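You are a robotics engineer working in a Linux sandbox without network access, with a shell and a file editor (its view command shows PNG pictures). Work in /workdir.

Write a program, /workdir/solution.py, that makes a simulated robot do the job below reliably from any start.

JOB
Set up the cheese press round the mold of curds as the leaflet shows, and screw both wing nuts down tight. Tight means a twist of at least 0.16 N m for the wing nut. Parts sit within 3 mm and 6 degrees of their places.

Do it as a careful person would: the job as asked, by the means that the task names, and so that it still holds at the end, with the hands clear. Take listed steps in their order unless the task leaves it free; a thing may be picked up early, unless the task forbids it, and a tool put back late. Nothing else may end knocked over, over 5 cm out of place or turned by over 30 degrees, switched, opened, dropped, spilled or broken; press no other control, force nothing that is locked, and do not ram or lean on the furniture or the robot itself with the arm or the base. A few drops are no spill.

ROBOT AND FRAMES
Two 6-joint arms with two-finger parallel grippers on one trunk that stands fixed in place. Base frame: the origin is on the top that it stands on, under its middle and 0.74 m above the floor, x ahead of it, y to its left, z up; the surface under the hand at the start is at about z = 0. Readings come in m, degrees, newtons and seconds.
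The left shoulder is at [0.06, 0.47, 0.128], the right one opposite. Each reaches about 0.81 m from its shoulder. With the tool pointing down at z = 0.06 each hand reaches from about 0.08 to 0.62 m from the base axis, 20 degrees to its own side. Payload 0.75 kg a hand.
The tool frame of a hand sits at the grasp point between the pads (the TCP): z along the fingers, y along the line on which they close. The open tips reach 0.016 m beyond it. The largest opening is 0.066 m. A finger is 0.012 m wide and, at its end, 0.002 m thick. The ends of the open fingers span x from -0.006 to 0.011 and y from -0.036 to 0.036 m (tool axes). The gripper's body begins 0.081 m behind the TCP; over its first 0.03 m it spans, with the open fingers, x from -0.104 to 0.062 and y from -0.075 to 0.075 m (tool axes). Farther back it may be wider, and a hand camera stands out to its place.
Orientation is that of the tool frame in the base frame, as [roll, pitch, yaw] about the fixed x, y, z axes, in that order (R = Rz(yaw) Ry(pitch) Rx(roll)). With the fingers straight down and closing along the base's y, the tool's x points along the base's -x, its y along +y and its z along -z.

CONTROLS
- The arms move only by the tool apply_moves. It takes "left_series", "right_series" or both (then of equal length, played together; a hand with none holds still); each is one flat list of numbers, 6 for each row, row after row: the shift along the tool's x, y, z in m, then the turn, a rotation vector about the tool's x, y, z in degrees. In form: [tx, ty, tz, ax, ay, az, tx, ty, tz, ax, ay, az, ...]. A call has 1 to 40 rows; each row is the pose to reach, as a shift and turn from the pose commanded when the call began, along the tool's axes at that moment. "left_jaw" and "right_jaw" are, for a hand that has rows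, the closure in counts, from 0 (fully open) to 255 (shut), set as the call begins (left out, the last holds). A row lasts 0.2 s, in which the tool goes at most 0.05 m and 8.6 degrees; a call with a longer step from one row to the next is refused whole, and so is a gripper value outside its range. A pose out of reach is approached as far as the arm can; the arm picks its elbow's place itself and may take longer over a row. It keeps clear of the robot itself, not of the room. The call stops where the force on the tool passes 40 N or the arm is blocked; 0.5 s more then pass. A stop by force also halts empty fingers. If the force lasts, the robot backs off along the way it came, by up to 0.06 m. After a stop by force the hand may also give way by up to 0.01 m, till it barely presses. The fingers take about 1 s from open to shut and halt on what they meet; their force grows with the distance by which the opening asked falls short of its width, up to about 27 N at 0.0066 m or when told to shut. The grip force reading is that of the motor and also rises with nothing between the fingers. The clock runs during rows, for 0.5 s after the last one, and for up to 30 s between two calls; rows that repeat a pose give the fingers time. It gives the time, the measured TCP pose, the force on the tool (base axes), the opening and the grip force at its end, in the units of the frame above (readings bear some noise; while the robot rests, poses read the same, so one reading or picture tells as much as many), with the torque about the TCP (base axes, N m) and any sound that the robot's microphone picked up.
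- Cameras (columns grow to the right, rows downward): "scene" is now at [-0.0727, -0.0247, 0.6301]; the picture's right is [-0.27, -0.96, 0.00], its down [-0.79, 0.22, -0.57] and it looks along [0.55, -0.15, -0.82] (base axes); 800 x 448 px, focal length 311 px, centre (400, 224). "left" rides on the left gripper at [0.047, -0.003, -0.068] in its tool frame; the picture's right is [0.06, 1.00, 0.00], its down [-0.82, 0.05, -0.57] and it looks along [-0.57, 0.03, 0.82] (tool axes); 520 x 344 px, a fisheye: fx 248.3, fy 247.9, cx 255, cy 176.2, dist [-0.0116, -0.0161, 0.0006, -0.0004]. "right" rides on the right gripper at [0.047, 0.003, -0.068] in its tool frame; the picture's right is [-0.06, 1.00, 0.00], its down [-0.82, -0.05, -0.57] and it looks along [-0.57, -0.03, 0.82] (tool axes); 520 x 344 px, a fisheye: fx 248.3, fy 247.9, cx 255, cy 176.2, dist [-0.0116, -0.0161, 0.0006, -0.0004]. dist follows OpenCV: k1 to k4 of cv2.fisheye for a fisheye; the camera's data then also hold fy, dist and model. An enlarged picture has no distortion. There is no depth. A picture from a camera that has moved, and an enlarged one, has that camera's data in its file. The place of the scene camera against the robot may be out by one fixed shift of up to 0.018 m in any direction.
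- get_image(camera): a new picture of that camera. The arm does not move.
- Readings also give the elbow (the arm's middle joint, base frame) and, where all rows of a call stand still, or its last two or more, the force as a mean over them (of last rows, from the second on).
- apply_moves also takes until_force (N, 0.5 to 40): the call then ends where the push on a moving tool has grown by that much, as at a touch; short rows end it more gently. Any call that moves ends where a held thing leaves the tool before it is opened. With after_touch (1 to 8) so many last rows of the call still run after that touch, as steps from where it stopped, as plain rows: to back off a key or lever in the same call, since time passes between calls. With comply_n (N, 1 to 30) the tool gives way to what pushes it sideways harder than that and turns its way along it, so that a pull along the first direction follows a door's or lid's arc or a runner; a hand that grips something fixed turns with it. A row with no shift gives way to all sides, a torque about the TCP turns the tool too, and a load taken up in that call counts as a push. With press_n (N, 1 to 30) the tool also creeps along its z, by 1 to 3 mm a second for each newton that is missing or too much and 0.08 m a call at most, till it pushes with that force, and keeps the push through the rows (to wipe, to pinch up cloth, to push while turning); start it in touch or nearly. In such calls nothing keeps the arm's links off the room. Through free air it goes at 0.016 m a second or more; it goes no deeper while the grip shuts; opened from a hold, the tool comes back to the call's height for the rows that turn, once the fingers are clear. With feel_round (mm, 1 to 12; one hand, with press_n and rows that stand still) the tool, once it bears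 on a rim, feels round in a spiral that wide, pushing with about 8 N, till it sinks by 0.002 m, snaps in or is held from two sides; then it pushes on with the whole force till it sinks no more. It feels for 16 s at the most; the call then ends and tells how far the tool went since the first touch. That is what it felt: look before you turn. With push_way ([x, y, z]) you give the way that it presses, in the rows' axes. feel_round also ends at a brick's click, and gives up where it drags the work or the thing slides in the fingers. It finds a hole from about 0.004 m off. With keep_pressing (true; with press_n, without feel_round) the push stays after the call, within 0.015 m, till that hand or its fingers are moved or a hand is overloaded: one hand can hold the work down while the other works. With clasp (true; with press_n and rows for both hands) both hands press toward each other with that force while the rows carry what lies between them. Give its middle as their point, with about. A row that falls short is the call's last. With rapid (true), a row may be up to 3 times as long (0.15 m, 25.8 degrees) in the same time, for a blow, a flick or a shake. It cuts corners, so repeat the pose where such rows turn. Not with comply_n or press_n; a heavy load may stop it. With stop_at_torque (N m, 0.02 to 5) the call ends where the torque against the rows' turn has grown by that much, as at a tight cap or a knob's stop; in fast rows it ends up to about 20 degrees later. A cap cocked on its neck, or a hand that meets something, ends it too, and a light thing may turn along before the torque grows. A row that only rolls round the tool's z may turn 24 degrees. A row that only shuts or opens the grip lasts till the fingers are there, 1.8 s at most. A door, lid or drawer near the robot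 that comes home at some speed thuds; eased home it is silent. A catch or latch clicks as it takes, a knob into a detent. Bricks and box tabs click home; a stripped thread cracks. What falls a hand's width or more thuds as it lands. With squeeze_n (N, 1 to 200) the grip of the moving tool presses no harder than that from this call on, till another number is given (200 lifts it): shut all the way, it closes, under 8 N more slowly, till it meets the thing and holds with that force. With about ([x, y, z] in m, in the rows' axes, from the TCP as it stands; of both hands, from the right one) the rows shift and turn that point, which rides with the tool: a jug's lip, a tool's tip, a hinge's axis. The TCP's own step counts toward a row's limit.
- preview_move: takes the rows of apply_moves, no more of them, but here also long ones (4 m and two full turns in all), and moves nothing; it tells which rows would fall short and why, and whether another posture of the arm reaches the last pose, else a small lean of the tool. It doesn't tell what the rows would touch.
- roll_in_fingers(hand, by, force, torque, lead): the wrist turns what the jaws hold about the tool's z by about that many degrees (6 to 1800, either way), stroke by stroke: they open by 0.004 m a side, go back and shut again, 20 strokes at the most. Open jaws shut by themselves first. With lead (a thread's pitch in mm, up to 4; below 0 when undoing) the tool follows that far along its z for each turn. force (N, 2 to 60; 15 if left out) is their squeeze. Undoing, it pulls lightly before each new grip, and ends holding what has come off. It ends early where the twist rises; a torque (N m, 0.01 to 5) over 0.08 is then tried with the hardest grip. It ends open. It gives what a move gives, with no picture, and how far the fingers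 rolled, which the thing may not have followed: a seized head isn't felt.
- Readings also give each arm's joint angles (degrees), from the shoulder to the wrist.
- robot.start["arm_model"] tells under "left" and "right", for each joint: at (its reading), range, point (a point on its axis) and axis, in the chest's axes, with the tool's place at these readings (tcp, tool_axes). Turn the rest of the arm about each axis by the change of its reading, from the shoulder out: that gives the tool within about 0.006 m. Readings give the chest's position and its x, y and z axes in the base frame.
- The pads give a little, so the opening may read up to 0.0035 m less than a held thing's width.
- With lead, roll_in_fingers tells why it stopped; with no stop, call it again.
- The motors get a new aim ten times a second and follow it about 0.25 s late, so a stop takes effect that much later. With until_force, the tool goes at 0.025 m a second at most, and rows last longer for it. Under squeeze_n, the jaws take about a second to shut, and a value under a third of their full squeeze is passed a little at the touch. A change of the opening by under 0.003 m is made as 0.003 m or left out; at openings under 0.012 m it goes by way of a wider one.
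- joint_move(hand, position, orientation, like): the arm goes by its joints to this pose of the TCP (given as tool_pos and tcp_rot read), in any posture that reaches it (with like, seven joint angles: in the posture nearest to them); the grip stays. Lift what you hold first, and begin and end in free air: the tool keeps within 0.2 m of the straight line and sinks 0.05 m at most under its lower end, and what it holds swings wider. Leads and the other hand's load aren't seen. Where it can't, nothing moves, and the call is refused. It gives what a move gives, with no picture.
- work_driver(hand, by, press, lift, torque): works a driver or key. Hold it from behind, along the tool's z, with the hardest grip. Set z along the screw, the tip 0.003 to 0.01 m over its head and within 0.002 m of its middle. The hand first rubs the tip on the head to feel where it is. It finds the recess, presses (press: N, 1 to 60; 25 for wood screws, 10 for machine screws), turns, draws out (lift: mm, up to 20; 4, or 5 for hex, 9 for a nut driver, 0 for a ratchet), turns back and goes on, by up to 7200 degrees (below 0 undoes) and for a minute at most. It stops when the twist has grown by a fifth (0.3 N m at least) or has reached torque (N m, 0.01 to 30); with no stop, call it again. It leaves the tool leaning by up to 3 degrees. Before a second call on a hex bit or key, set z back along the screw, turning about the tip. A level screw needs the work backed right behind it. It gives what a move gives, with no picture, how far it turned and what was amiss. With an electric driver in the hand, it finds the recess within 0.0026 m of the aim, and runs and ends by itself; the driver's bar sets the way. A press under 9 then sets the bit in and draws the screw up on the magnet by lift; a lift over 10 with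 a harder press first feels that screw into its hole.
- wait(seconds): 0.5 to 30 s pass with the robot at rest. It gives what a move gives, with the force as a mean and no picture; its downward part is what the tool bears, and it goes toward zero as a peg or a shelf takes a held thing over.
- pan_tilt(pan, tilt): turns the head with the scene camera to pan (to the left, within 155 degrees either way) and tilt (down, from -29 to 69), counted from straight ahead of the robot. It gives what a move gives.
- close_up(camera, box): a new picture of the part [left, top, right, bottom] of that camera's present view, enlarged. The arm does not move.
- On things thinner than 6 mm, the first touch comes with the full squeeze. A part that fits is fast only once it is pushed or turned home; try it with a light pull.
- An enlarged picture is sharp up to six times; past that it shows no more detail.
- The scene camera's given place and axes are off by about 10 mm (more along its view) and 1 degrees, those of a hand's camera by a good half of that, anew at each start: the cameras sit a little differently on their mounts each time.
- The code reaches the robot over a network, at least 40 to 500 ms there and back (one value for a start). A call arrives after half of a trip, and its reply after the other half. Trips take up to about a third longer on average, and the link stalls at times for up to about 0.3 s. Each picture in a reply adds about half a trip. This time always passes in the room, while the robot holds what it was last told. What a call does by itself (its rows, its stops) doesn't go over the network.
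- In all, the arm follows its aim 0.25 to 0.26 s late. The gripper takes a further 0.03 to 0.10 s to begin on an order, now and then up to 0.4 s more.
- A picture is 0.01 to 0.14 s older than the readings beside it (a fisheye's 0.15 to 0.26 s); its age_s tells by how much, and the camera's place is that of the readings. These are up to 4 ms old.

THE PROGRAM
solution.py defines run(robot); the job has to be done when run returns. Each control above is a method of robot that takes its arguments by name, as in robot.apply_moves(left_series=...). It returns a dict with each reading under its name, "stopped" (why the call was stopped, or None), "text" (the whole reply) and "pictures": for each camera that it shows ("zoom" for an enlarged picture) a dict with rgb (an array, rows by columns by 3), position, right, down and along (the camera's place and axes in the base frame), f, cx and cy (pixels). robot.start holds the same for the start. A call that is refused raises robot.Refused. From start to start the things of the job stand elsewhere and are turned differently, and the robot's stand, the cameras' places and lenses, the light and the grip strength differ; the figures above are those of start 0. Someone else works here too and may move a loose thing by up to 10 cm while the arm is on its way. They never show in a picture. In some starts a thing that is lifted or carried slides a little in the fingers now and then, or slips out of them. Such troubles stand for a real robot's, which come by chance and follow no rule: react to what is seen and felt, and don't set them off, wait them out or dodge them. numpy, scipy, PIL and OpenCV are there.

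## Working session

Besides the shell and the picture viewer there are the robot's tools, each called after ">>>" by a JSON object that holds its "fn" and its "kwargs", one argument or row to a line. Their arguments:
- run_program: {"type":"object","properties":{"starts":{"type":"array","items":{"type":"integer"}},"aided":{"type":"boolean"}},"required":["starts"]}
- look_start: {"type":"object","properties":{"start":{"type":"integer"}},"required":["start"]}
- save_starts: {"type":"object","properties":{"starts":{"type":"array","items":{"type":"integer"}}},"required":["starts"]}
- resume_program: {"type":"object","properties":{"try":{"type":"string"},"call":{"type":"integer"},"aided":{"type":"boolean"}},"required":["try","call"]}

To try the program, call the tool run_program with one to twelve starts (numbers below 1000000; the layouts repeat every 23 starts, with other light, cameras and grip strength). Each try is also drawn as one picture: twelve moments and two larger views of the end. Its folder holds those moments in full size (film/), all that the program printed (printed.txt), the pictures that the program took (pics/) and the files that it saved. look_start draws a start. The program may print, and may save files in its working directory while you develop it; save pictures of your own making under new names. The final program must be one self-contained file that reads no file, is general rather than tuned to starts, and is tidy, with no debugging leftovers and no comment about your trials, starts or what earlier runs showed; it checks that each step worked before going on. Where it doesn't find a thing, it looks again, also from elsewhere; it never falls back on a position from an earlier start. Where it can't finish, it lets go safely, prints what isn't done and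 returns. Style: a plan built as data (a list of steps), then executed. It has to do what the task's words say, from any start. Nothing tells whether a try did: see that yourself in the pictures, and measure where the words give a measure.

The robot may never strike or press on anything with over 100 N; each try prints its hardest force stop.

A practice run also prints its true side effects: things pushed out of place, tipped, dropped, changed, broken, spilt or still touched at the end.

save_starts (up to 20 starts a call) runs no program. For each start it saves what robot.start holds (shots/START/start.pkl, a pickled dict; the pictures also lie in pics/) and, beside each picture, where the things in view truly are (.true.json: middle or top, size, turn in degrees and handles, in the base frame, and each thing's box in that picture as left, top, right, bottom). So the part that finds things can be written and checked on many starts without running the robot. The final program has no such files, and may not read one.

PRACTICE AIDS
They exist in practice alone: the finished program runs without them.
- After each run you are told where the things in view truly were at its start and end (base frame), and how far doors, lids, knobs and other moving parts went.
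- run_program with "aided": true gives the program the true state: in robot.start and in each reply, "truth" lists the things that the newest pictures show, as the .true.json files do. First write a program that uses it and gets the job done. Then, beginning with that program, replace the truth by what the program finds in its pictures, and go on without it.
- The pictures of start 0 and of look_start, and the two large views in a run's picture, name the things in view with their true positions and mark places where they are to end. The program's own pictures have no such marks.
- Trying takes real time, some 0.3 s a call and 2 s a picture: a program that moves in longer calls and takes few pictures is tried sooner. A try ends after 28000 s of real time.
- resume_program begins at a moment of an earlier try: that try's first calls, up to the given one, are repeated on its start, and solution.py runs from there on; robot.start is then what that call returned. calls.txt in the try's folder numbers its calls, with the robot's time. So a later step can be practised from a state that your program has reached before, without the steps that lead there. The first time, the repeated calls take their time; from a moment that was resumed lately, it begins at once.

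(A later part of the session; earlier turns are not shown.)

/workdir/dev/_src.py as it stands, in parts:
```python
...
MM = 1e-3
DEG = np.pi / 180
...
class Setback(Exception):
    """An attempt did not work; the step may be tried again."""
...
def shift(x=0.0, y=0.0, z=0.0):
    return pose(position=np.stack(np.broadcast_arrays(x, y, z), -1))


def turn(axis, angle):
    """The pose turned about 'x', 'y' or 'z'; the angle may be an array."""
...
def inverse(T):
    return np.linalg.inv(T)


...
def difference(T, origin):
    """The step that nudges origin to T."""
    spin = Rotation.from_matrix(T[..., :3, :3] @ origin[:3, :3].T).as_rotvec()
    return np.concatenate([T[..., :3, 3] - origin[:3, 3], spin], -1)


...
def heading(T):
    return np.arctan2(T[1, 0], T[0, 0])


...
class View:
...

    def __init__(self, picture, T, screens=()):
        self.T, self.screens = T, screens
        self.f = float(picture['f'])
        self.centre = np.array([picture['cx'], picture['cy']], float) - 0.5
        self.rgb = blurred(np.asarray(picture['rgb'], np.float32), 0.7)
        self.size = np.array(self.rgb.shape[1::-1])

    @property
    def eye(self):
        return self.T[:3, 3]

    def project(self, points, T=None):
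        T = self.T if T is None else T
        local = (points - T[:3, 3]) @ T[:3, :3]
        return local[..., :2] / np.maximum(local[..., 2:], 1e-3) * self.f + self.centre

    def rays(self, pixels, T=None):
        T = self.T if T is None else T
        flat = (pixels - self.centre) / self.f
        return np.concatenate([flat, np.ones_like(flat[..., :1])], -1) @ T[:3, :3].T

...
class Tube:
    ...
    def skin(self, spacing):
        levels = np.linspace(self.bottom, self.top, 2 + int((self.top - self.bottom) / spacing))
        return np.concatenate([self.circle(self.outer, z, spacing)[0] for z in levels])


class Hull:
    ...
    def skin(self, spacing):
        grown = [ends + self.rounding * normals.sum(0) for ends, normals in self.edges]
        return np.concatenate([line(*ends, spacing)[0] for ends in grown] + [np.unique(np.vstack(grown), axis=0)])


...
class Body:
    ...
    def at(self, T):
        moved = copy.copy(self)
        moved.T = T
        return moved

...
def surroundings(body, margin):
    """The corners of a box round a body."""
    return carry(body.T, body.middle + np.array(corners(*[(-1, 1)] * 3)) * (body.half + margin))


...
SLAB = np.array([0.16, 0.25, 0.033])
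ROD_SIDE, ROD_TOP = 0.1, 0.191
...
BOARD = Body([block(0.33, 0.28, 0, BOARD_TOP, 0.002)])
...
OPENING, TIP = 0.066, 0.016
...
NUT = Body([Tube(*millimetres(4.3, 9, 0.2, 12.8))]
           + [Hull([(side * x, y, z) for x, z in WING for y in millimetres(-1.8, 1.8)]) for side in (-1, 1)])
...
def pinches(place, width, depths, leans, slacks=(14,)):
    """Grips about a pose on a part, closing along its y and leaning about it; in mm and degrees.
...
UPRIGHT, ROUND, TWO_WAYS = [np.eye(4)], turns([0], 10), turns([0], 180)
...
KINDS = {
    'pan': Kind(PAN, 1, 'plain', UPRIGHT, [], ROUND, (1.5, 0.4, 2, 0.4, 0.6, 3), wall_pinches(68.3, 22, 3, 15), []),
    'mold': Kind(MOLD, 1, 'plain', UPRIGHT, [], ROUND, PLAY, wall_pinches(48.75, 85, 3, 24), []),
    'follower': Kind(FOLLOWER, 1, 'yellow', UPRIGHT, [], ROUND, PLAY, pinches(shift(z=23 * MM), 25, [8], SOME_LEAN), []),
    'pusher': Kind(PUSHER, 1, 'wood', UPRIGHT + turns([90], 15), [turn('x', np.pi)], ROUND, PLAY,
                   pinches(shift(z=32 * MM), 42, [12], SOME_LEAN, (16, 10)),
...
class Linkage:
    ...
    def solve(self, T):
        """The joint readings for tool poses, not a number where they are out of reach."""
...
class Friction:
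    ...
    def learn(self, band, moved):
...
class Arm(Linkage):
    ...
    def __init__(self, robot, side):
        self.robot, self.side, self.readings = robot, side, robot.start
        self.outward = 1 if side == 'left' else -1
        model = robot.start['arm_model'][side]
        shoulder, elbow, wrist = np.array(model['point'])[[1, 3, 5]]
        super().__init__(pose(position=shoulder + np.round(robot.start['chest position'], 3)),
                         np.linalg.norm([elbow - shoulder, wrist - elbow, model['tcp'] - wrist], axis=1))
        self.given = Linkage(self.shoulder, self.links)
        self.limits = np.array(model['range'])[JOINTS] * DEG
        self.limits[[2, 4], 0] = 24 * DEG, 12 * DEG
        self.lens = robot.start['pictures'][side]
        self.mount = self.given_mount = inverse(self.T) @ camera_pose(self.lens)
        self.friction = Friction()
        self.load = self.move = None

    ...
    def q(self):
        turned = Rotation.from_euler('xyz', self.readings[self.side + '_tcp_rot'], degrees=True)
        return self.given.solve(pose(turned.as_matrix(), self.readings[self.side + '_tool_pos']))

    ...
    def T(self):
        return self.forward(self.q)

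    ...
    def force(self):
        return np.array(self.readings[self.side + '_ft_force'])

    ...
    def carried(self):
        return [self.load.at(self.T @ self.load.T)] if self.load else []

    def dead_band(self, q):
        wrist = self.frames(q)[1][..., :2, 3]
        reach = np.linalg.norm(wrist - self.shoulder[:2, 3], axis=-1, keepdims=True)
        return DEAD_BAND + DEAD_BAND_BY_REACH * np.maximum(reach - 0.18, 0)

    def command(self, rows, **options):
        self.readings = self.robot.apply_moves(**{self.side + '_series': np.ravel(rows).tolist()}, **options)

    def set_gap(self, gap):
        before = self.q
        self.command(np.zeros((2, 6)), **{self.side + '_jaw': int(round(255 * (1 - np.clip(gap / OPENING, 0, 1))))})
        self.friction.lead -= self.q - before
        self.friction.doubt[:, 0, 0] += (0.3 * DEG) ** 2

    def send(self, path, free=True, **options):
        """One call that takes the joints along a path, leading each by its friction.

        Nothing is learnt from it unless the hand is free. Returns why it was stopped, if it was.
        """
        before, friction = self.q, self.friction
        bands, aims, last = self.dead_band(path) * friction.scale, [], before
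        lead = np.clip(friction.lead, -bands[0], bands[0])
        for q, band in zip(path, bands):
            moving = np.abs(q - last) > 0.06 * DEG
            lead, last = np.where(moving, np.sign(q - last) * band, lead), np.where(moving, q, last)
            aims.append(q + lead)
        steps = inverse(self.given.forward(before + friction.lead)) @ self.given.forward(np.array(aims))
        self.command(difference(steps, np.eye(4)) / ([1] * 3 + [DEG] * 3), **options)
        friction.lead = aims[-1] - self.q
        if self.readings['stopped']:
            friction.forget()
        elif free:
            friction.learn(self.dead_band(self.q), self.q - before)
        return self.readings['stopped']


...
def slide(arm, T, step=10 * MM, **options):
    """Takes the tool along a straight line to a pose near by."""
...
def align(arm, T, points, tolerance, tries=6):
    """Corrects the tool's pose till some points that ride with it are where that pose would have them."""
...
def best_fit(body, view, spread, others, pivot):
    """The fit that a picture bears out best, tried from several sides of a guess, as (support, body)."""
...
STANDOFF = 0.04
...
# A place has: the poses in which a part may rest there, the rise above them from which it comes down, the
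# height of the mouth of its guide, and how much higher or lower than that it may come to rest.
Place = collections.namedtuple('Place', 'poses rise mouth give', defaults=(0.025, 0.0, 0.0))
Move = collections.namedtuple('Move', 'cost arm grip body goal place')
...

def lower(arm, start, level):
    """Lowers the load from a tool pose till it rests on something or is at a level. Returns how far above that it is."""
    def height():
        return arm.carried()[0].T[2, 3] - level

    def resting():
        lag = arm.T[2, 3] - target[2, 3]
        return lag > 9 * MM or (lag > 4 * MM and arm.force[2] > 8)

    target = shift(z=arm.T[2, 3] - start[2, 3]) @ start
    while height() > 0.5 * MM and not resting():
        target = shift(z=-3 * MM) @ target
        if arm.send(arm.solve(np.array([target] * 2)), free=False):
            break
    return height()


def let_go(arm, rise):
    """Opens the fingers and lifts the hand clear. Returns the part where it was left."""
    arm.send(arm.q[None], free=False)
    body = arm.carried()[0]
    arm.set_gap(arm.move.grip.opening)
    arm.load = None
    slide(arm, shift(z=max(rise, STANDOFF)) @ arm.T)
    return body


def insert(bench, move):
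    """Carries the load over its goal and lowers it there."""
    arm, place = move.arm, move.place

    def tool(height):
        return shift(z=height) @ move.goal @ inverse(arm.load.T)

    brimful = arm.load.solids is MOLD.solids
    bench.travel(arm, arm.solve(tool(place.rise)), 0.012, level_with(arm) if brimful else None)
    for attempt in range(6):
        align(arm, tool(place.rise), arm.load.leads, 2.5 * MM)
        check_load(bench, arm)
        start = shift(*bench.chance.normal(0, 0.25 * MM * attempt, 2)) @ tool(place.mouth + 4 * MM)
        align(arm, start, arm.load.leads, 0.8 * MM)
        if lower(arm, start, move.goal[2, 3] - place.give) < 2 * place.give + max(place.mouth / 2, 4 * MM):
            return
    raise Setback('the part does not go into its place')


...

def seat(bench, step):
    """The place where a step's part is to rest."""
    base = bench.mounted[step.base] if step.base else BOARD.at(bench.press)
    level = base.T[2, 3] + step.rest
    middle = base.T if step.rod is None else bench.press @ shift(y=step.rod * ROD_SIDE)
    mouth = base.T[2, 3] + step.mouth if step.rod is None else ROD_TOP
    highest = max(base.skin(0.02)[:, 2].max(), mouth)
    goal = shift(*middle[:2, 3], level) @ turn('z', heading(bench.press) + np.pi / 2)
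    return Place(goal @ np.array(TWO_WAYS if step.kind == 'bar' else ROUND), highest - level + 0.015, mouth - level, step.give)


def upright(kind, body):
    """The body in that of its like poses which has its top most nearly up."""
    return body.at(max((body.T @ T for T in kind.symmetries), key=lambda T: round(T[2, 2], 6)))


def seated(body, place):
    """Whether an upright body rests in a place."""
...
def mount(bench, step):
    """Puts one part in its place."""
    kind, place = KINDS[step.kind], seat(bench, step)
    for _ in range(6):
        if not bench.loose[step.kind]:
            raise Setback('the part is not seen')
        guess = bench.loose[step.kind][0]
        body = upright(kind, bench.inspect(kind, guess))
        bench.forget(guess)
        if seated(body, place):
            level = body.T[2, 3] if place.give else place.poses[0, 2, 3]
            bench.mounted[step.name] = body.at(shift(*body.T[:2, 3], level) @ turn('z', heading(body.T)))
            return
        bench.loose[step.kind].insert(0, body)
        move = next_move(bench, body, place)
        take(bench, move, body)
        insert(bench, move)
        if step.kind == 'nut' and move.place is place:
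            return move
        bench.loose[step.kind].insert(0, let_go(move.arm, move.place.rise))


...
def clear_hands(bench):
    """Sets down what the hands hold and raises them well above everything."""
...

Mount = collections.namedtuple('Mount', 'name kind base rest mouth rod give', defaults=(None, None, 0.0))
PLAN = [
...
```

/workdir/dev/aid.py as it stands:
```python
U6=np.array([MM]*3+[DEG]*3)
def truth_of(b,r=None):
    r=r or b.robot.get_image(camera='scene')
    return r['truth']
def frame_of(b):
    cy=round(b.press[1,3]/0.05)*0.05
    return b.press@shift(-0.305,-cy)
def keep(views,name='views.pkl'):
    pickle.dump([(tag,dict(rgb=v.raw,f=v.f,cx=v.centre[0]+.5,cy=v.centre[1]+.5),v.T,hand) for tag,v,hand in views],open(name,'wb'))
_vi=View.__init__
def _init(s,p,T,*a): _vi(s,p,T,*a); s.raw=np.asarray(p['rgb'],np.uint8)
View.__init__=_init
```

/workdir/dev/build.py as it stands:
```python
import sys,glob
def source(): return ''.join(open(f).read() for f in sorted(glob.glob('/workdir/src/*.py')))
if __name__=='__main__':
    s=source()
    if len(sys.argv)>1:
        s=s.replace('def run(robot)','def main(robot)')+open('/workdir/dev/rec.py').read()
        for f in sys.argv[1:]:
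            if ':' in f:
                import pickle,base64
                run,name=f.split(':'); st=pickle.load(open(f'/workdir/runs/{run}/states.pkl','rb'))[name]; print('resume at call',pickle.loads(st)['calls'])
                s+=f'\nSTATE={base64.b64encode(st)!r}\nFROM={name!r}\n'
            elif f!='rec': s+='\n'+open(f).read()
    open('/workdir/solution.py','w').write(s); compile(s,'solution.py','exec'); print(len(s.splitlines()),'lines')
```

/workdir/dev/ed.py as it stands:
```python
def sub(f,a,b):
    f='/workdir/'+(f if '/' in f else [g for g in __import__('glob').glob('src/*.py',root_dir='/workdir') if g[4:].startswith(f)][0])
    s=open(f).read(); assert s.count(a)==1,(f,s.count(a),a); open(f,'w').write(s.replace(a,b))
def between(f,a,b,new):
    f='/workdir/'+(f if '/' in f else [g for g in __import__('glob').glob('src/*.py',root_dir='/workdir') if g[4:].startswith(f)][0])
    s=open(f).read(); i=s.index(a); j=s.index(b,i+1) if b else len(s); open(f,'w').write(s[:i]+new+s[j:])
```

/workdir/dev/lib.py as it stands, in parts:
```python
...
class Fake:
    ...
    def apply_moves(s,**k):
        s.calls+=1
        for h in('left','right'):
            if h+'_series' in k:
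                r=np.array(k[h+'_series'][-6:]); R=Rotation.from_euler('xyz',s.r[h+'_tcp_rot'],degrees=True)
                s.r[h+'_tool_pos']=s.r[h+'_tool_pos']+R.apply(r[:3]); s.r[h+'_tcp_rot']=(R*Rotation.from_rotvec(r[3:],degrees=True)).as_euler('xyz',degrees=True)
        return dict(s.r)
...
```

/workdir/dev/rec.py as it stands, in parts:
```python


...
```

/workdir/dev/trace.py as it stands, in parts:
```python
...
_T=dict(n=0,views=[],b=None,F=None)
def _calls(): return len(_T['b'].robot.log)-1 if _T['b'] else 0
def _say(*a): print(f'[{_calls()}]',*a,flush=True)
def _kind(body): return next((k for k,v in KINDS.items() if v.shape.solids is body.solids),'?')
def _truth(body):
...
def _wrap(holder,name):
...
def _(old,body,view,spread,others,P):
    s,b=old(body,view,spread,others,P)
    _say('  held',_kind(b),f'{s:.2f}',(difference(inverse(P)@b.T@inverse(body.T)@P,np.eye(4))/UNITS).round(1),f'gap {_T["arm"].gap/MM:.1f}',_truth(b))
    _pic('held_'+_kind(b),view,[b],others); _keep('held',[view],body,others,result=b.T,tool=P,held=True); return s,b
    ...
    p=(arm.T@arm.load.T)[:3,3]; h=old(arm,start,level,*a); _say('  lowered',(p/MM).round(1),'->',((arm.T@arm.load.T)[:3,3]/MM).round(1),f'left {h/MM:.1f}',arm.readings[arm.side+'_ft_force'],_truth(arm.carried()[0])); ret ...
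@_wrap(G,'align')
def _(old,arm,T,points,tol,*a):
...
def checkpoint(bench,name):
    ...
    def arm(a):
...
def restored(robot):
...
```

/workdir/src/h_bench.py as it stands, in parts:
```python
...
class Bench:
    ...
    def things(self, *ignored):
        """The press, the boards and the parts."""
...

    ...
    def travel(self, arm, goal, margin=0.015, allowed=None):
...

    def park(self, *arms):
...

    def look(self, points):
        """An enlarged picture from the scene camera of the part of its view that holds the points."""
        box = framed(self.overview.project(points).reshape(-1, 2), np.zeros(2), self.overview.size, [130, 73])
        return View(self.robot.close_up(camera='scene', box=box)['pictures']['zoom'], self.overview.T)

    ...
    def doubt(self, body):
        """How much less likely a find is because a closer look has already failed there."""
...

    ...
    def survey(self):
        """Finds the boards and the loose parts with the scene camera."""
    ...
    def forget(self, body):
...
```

View /tmp/m.png

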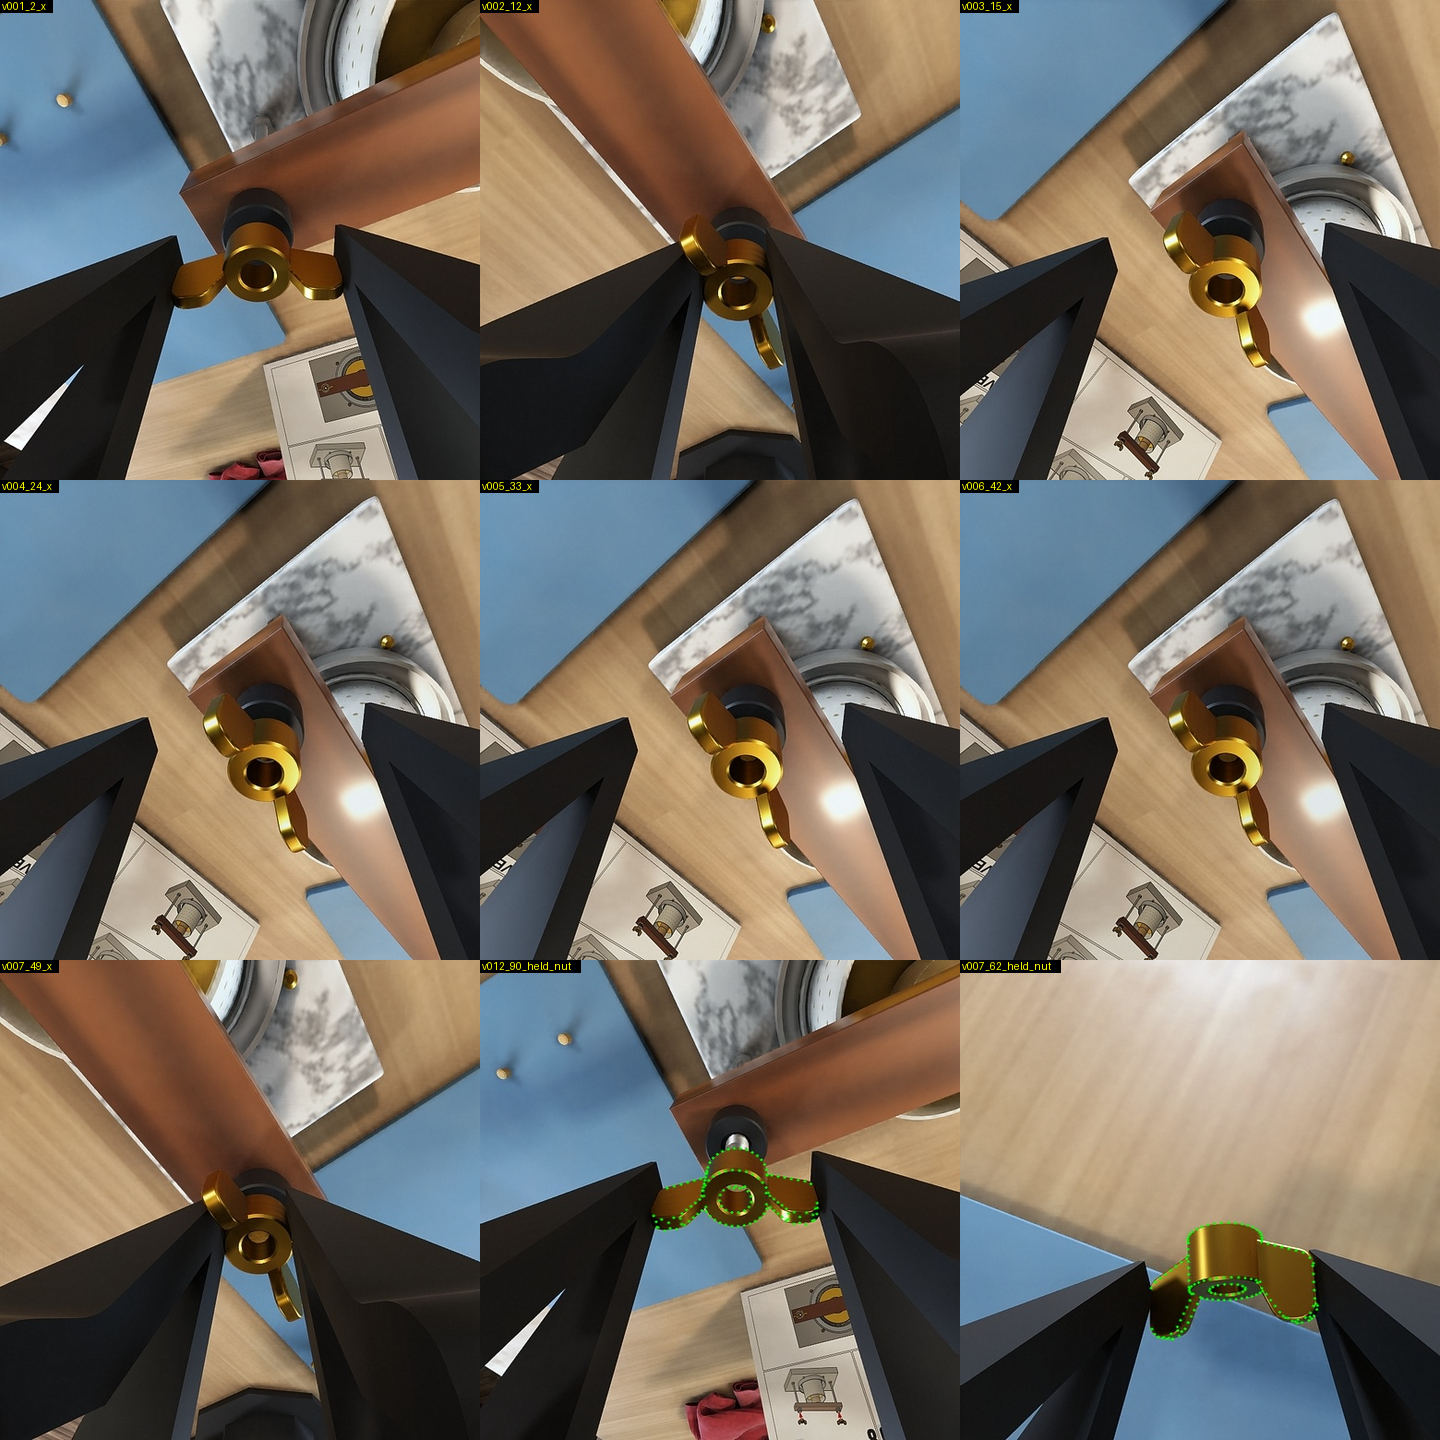

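```bash
cd /workdir; python3 - <<'E'
import sys; sys.path.insert(0,'/workdir/dev')
from ed import *
between('d_arm',"    def command(self","    def send(",'''    def command(self, rows, **options):
        """One call with rows in the robot's terms. Returns why it was stopped, if it was."""
        self.readings = self.robot.apply_moves(**{self.side + '_series': np.ravel(rows).tolist()}, **options)
        if self.readings['stopped']:
            self.friction.forget()
        elif 'out of reach' in self.readings['text']:
            self.friction.forget()
            raise Setback(f'the {self.side} arm cannot reach there')
        return self.readings['stopped']

    def roll(self, angle, step=22 * DEG, **options):
        """Turns the last joint and leaves the commands of the others as they are."""
        rows = 1 + int(abs(angle) / step)
        shares = np.minimum(np.arange(1, rows + 3) / rows, 1)
        aim = self.q + self.friction.lead + angle * np.eye(6)[5]
        stopped = self.command(np.outer(shares, angle / DEG * np.eye(6)[5]), **options)
        if not stopped:
            self.friction.lead = aim - self.q
        return stopped

    def set_gap(self, gap):
        self.roll(0.0, **{self.side + '_jaw': int(round(255 * (1 - np.clip(gap / OPENING, 0, 1))))})
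        self.friction.doubt[:, 0, 0] += (0.3 * DEG) ** 2

''')
between('d_arm',"        self.command(difference(steps",None,'''        stopped = self.command(difference(steps, np.eye(4)) / ([1] * 3 + [DEG] * 3), **options)
        if not stopped:
            friction.lead = aims[-1] - self.q
            if free:
                friction.learn(self.dead_band(self.q), self.q - before)
        return stopped
''')
sub('d_arm',"        self.limits[[2, 4], 0] = 24 * DEG, 12 * DEG\n","        self.limits[2], self.limits[4, 0] = (24 * DEG, 156 * DEG), 12 * DEG\n")
sub('d_arm','''    def look(self, points):''','''    @property
    def twist(self):
        """The torque against a roll about the tool's z."""
        return -self.T[:3, 2] @ self.readings[self.side + '_ft_torque']

    def look(self, points):''')
between('i_handle',"def lower(","def let_go",'''def press_on(arm, start, way, goal):
    """Moves up or down (way is 1 or -1) over a tool pose till the tool is at the height goal or is held back."""
    target = shift(z=arm.T[2, 3] - start[2, 3]) @ start
    while way * (goal - arm.T[2, 3]) > 0.5 * MM:
        lag = way * (target[2, 3] - arm.T[2, 3])
        if lag > 9 * MM or (lag > 4 * MM and -way * arm.force[2] > 8):
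            return False
        target = shift(z=way * 3 * MM) @ target
        stopped = arm.send(arm.solve(np.array([target] * 2)), free=False)
        if stopped:
            raise Setback(f'the {arm.side} arm was stopped: {stopped}')
    return True


def lower(arm, start, level):
    """Lowers the load till it rests on something or is at a level. Returns how far above that it is."""
    press_on(arm, start, -1, arm.T[2, 3] - arm.carried()[0].T[2, 3] + level)
    return arm.carried()[0].T[2, 3] - level


def start_thread(arm):
    """Turns the nut in the fingers onto its rod and tries it with a light pull."""
    before = arm.q
    arm.send(arm.solve(shift(z=-1.5 * MM) @ arm.T)[None], free=False)
    arm.roll(200 * DEG, 12 * DEG, stop_at_torque=0.15)
    if not press_on(arm, arm.T, 1, arm.T[2, 3] + 3.5 * MM):
        return True
    slide(arm, shift(z=10 * MM) @ arm.T)
    arm.roll(before[5] - arm.q[5])
    return False


''')
sub('i_handle',"""        if lower(arm, start, move.goal[2, 3] - place.give) < 2 * place.give + max(place.mouth / 2, 4 * MM):
            return
""","""        left = lower(arm, start, move.goal[2, 3] - place.give) - 2 * place.give
        if left < max(place.mouth / 2, 4 * MM) and (not place.threaded or start_thread(arm)):
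            return
""")
sub('i_handle',"'poses rise mouth give', defaults=(0.025, 0.0, 0.0))","'poses rise mouth give threaded', defaults=(0.025, 0.0, 0.0, False))")
sub('i_handle',"height of the mouth of its guide, and how much higher or lower than that it may come to rest.","height of the mouth of its guide, how much higher or lower it may come to rest, and whether it screws on.")
between('k_plan',"def seat(","def upright(",'''def seat(bench, step):
    """The place where a step's part is to rest."""
    base = bench.mounted[step.base] if step.base else BOARD.at(bench.press)
    threaded = step.kind == 'nut'
    level = ROD_TOP if threaded else base.T[2, 3] + step.rest
    middle = base.T if step.rod is None else bench.press @ shift(y=step.rod * ROD_SIDE)
    mouth = base.T[2, 3] + step.mouth if step.rod is None else ROD_TOP
    highest = max(base.skin(0.02)[:, 2].max(), mouth)
    poses = shift(*middle[:2, 3], level) @ turn('z', heading(bench.press) + np.pi / 2) @ np.array(
        TWO_WAYS if step.kind == 'bar' else ROUND)
    if threaded:
        wrist = bench.arms[step.rod < 0].solve(poses @ KINDS['nut'].grips[0].T)[:, 5]
        poses = poses[np.abs(wrist + 90 * DEG) < 45 * DEG]
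    return Place(poses, highest - level + 0.015, mouth - level, step.give, threaded)


''')
sub('k_plan',"""        if step.kind == 'nut' and move.place is place:
            return move
""","")
between('k_plan',"Mount = collections",None,'''# ---------------------------------------------------------------- screwing the nuts down

PITCH = 1.25 * MM
HUB = pinches(shift(z=10 * MM), 18, [6], [0], (38,))[0]


def over_hub(arm, nut):
    """The tool pose on a nut's hub, across its wings, from which the wrist has half a turn to go."""
    tools = nut.T @ np.array(TWO_WAYS) @ HUB.T
    return tools[np.abs(arm.solve(tools)[:, 5] + 90 * DEG).argmin()]


def find_nut(bench, arm, name):
    """Measures where a nut on its rod stands under the open hand, and how it is turned."""
    nut = bench.mounted[name]
    view = arm.look(surroundings(nut, 0.015))
    support, seen = best_fit(nut, view, np.array([1.5, 1.5, 0.5, 0.2, 0.2, 14]), bench.things(nut), nut.T)
    if support < 0.4:
        raise Setback(f'the {name} is not seen on its rod')
    bench.mounted[name] = nut.at(shift(*seen.T[:2, 3], nut.T[2, 3]) @ turn('z', heading(seen.T)))


def half_turn(bench, arm, name, torque, step):
    """Takes a nut by its hub and turns it by half a turn, or till it resists with a torque. Returns the turn."""
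    arm.roll(arm.solve(over_hub(arm, bench.mounted[name]))[5] - arm.q[5])
    find_nut(bench, arm, name)
    tool = over_hub(arm, bench.mounted[name])
    arm.roll(arm.solve(tool)[5] - arm.q[5]) if abs(arm.solve(tool)[5] - arm.q[5]) > 15 * DEG else None
    align(arm, tool, np.array([[0, 0, TIP]]), 1.0 * MM)
    arm.set_gap(0)
    if abs(arm.gap - HUB.width + 1.5 * MM) > 3 * MM:
        arm.set_gap(HUB.opening)
        raise Setback(f'the fingers missed the {name}')
    before = arm.q[5]
    arm.roll(min(np.pi, 170 * DEG - before), step, stop_at_torque=torque)
    turned, twist = arm.q[5] - before, arm.twist
    arm.send(arm.q[None], free=False)
    arm.set_gap(HUB.opening)
    nut = bench.mounted[name]
    bench.mounted[name] = nut.at(nut.T @ shift(z=-PITCH * turned / (2 * np.pi)) @ turn('z', -turned))
    return turned, twist


def reach_nut(bench, arm, name):
    """Brings the open hand down round a nut on its rod."""
    bench.park(*(other for other in bench.arms if other is not arm))
    arm.set_gap(HUB.opening)
    bench.travel(arm, arm.solve(shift(z=STANDOFF) @ over_hub(arm, bench.mounted[name])))
    find_nut(bench, arm, name)
    align(arm, shift(z=25 * MM) @ arm.T @ inverse(arm.T) @ over_hub(arm, bench.mounted[name]), np.array([[0, 0, TIP]]), 2 * MM)
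    slide(arm, over_hub(arm, bench.mounted[name]))


Mount = collections.namedtuple('Mount', 'name kind base rest mouth rod give', defaults=(None, None, 0.0))
PLAN = [
    Mount('drip pan', 'pan', None, SLAB[2], SLAB[2] + 14 * MM),
    Mount('mold', 'mold', 'drip pan', 4 * MM, 10 * MM),
    Mount('follower', 'follower', 'mold', 52 * MM, 85 * MM, give=10 * MM),
    Mount('pusher', 'pusher', 'follower', 10 * MM, 32 * MM),
    Mount('cross bar', 'bar', 'pusher', 50 * MM, rod=0),
    Mount('right collar', 'collar', 'cross bar', 20 * MM, rod=-1),
    Mount('left collar', 'collar', 'cross bar', 20 * MM, rod=1),
    Mount('right wing nut', 'nut', 'right collar', None, rod=-1, give=5 * MM),
    Mount('left wing nut', 'nut', 'left collar', None, rod=1, give=5 * MM),
]
''')
sub('dev/trace.py',"@_wrap(G,'align')","""@_wrap(G,'start_thread')
def _(old,arm):
    z=arm.T[2,3]; r=old(arm); _say('  thread',r,f'dz {(arm.T[2,3]-z)/MM:.1f}',arm.force,f'gap {arm.gap/MM:.1f}',_truth(arm.carried()[0])); return r
@_wrap(G,'half_turn')
def _(old,bench,arm,name,*a):
    c=_calls(); r=old(bench,arm,name,*a); L=[x[2] for x in bench.robot.log[c:] if 'stop_at_torque' in x[1]][-1]
    _say('  turn',arm.side,f'{r[0]/DEG:.0f} twist {r[1]:.2f} z {bench.mounted[name].T[2,3]/MM:.1f} calls {_calls()-c}',L[arm.side+'_ft_force'],_truth(bench.mounted[name]),(L['stopped'] or '')[:90],L.get('sound') or ''); return r
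@_wrap(G,'align')""")
sub('dev/trace.py',"""    _say('  held',_kind(b)""","""    if _T['arm'].load or s<0.6: _say('  held',_kind(b)""")
E
cat > dev/e8.py <<'E'
def main(robot):
    b=restored(robot); a=b.arms[1]; st=PLAN[7]
    nut=NUT.at(shift(*(b.press@shift(y=-.1))[:2,3],.1845)@turn('z',85*DEG+heading(b.press))); a.load=None; a.friction.forget(); b.mounted[st.name]=nut
    a.set_gap(.056); slide(a,shift(z=.04)@a.T)
    for i in range(4):
        try: mount(b,PLAN[8]); break
        except Setback: clear_hands(b); b.survey()
    name=PLAN[8].name; a=b.arms[0]; reach_nut(b,a,name)
    while b.mounted[name].T[2,3]>.1848: half_turn(b,a,name,.15,22*DEG)
    slide(a,shift(z=.04)@a.T)
    checkpoint(b,'down')
E
python3 dev/build.py "020_start4:held" dev/aid.py dev/trace.py dev/e8.py; tail -1 runs/021_start4/calls.txt
```

```text
resume at call 467
1711 lines
516 989.5 s close_up
```

>>> {"fn": "resume_program", "kwargs": {
  "try": "021_start4",
  "call": 516,
  "aided": true
}}

```text
start 4: the program ran to its end; ended at 1104 s after 59 calls; force stops 0; side effects: none; picture: runs/022_start4/film.png
truly, at the start (base frame, m): drip pan middle [0.183, 0.321, 0.021], turned 6.0 degrees; cheese mold middle [0.473, 0.351, 0.053], turned 65.0 degrees; follower disc middle [0.358, -0.229, 0.026], turned 158.0 degrees; pusher block middle [0.396, -0.43, 0.035], turned 18.0 degrees; cross bar middle [0.455, -0.305, 0.02], turned -90.0 degrees; thrust collar middle [0.251, -0.257, 0.017], turned 81.0 degrees; thrust collar middle [0.17, -0.269, 0.007], turned 28.0 degrees; wing nut middle [0.223, -0.354, 0.019], turned -161.0 degrees; wing nut middle [0.249, -0.44, 0.019], turned -141.0 degrees; cheese press base middle [0.305, 0.0, 0.095], turned -90.0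 degrees; blue peg board middle [0.355, -0.305, 0.009], turned -90.0 degrees; cheese press leaflet middle [0.645, 0.0, 0.133], turned -90.0 degrees; blue cutting board middle [0.32, 0.346, 0.005], turned -100.0 degrees
truly, at the end (base frame, m): drip pan middle [0.305, -0.001, 0.044], turned 2.0 degrees; cheese mold middle [0.305, 0.0, 0.079], turned 24.0 degrees; follower disc middle [0.306, 0.0, 0.105], turned -174.0 degrees; pusher block middle [0.306, 0.0, 0.124], turned 69.0 degrees; cross bar middle [0.305, -0.001, 0.159], turned -90.0 degrees; thrust collar middle [0.305, -0.101, 0.176], turned 91.0 degrees; thrust collar middle [0.306, 0.099, 0.176], turned -49.0 degrees; wing nut middle [0.306, 0.099, 0.202], turned 87.0 degrees; wing nut middle [0.305, -0.101, 0.196], turned 85.0 degrees; cheese press base middle [0.305, -0.001, 0.095], turned -90.0 degrees; blue cutting board middle [0.32, 0.346, 0.005], turned -100.0 degrees; cheese press leaflet middle [0.645, 0.0, 0.133], turned -90.0 degrees; blue peg board middle [0.355, -0.305, 0.009], turned -90.0 degrees
e measured one
Traceback (most recent call last):
  File "solution.py", line 1706, in main
    try: mount(b,PLAN[8]); break
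         ~~~~~^^^^^^^^^^^
  File "solution.py", line 1625, in <lambda>
    new=lambda *a,**k:f(old,*a,**k)
                      ~^^^^^^^^^^^^
  File "solution.py", line 1696, in _
    checkpoint(bench,step.name); return old(bench,step,*a,**k)
                                        ~~~^^^^^^^^^^^^^^^^^^^
  File "solution.py", line 1457, in mount
    insert(bench, move)
    ~~~~~~^^^^^^^^^^^^^
  File "solution.py", line 1352, in insert
    left = lower(arm, start, move.goal[2, 3] - place.give) - 2 * place.give
           ~~~~~^^^^^^^^^^^^^^^^^^^^^^^^^^^^^^^^^^^^^^^^^^
  File "solution.py", line 1625, in <lambda>
    new=lambda *a,**k:f(old,*a,**k)
                      ~^^^^^^^^^^^^
  File "solution.py", line 1661, in _
    p=(arm.T@arm.load.T)[:3,3]; h=old(arm,start,level,*a); _say('  lowered',(p/MM).round(1),'->',((arm.T@arm.load.T)[:3,3]/MM).round(1),f'left {h/MM:.1f}',arm.readings[arm.side+'_ft_force'],_truth(arm.carried()[0])); return h
                                  ~~~^^^^^^^^^^^^^^^^^^^^
  File "solution.py", line 1312, in lower
    press_on(arm, start, -1, arm.T[2, 3] - arm.carried()[0].T[2, 3] + level)
    ~~~~~~~~^^^^^^^^^^^^^^^^^^^^^^^^^^^^^^^^^^^^^^^^^^^^^^^^^^^^^^^^^^^^^^^^
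  File "solution.py", line 1306, in press_on
    raise Setback(f'the {arm.side} arm was stopped: {stopped}')
<run_path>.Setback: the left arm was stopped: stopped in row 2 (left hand): the held thing left the tool; the commanded pose is now the measured one

During handling of the above exception, another exception occurred:

Traceback (most recent call last):
  File "solution.py", line 1576, in run
    main(rec)
    ~~~~^^^^^
  File "solution.py", line 1707, in main
    except Setback: clear_hands(b); b.survey()
                    ~~~~~~~~~~~^^^
  File "solution.py", line 1477, in clear_hands
    put_back(bench, arm)
    ~~~~~~~~^^^^^^^^^^^^
  File "solution.py", line 1466, in put_back
    lift(bench, arm)
    ~~~~^^^^^^^^^^^^
  File "solution.py", line 1271, in lift
    slide(arm, shift(z=next(free, STANDOFF)) @ arm.T, 6 * MM)
    ~~~~~^^^^^^^^^^^^^^^^^^^^^^^^^^^^^^^^^^^^^^^^^^^^^^^^^^^^
  File "solution.py", line 732, in slide
    raise Setback(f'the {arm.side} arm was stopped: {stopped}')
<run_path>.Setback: the left arm was stopped: stopped in row 7 (left hand): the held thing left the tool; the commanded pose is now the measured one

cpu 13
```

```bash
cd /workdir; ls; wc -l src/*; ls dev; cat runs/022_start4/printed.txt | tail -60
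```

```text
dev
pics
runs
shots
solution.py
src
start0
   93 src/a_math.py
  101 src/b_view.py
  155 src/c_shape.py
   44 src/c_things.py
   64 src/c_zkinds.py
  173 src/d_arm.py
  123 src/e_motion.py
   74 src/f_fit.py
   87 src/f_search.py
   98 src/g_calibrate.py
  159 src/h_bench.py
  184 src/i_handle.py
  194 src/k_plan.py
 1549 total
_src.py
aid.py
build.py
data.py
e1.py
e2.py
e3.py
e4.py
e5.py
e6.py
e7.py
e8.py
ed.py
explib.py
geo.py
lib.py
mont.py
off.py
rec.py
servo.py
servo2.py
servo3.py
servo4.py
t10.py
t11.py
t12.py
t13.py
t14.py
t15.py
t16.py
t17.py
t18.py
t19.py
t20.py
t21.py
t22.py
t23.py
t3.py
t4.py
t5.py
t6.py
t7.py
t8.py
t9.py
trace.py
[26]   lowered [139.6 -80.1   4.4] -> [140.2 -78.7  -0.3] left -0.1 [0.3, -4.8, 3.9] err [0.28 0.6  0.2 ]
[33]  seen nut 0.87 [139.87 -79.04  11.14] tilt 0.8 roll -0 err [-0.04  0.27  0.14]
[33]  move left cost 0.22 width 42 open 56 gripcost 0.0 lean 1 0 to [302.47 101.19 191.  ] 0 0.0 s
[44]   held nut 0.79 [-2.3 -0.6  2.2 -1.   3.3 -0.8] gap 40.8 err [ 1.31  1.03 -2.57]
[48]   held nut 0.83 [-0.1  0.3  0.2  0.5  0.   0.7] gap 40.8 err [ 1.04  1.84 -2.53]
[54]   align 6 calls [-1.2 -0.2 -0.2  0.   0.3 -0.1]
[58] SETBACK the left arm was stopped: stopped in row 2 (left hand): the held thing left the tool; the commanded pose is now the measured one
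[59] SETBACK the left arm was stopped: stopped in row 7 (left hand): the held thing left the tool; the commanded pose is now the measured one
Traceback (most recent call last):
  File "solution.py", line 1706, in main
    try: mount(b,PLAN[8]); break
         ~~~~~^^^^^^^^^^^
  File "solution.py", line 1625, in <lambda>
    new=lambda *a,**k:f(old,*a,**k)
                      ~^^^^^^^^^^^^
  File "solution.py", line 1696, in _
    checkpoint(bench,step.name); return old(bench,step,*a,**k)
                                        ~~~^^^^^^^^^^^^^^^^^^^
  File "solution.py", line 1457, in mount
    insert(bench, move)
    ~~~~~~^^^^^^^^^^^^^
  File "solution.py", line 1352, in insert
    left = lower(arm, start, move.goal[2, 3] - place.give) - 2 * place.give
           ~~~~~^^^^^^^^^^^^^^^^^^^^^^^^^^^^^^^^^^^^^^^^^^
  File "solution.py", line 1625, in <lambda>
    new=lambda *a,**k:f(old,*a,**k)
                      ~^^^^^^^^^^^^
  File "solution.py", line 1661, in _
    p=(arm.T@arm.load.T)[:3,3]; h=old(arm,start,level,*a); _say('  lowered',(p/MM).round(1),'->',((arm.T@arm.load.T)[:3,3]/MM).round(1),f'left {h/MM:.1f}',arm.readings[arm.side+'_ft_force'],_truth(arm.carried()[0])); return h
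                                  ~~~^^^^^^^^^^^^^^^^^^^^
  File "solution.py", line 1312, in lower
    press_on(arm, start, -1, arm.T[2, 3] - arm.carried()[0].T[2, 3] + level)
    ~~~~~~~~^^^^^^^^^^^^^^^^^^^^^^^^^^^^^^^^^^^^^^^^^^^^^^^^^^^^^^^^^^^^^^^^
  File "solution.py", line 1306, in press_on
    raise Setback(f'the {arm.side} arm was stopped: {stopped}')
<run_path>.Setback: the left arm was stopped: stopped in row 2 (left hand): the held thing left the tool; the commanded pose is now the measured one

During handling of the above exception, another exception occurred:

Traceback (most recent call last):
  File "solution.py", line 1576, in run
    main(rec)
    ~~~~^^^^^
  File "solution.py", line 1707, in main
    except Setback: clear_hands(b); b.survey()
                    ~~~~~~~~~~~^^^
  File "solution.py", line 1477, in clear_hands
    put_back(bench, arm)
    ~~~~~~~~^^^^^^^^^^^^
  File "solution.py", line 1466, in put_back
    lift(bench, arm)
    ~~~~^^^^^^^^^^^^
  File "solution.py", line 1271, in lift
    slide(arm, shift(z=next(free, STANDOFF)) @ arm.T, 6 * MM)
    ~~~~~^^^^^^^^^^^^^^^^^^^^^^^^^^^^^^^^^^^^^^^^^^^^^^^^^^^^
  File "solution.py", line 732, in slide
    raise Setback(f'the {arm.side} arm was stopped: {stopped}')
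<run_path>.Setback: the left arm was stopped: stopped in row 7 (left hand): the held thing left the tool; the commanded pose is now the measured one

cpu 13
```

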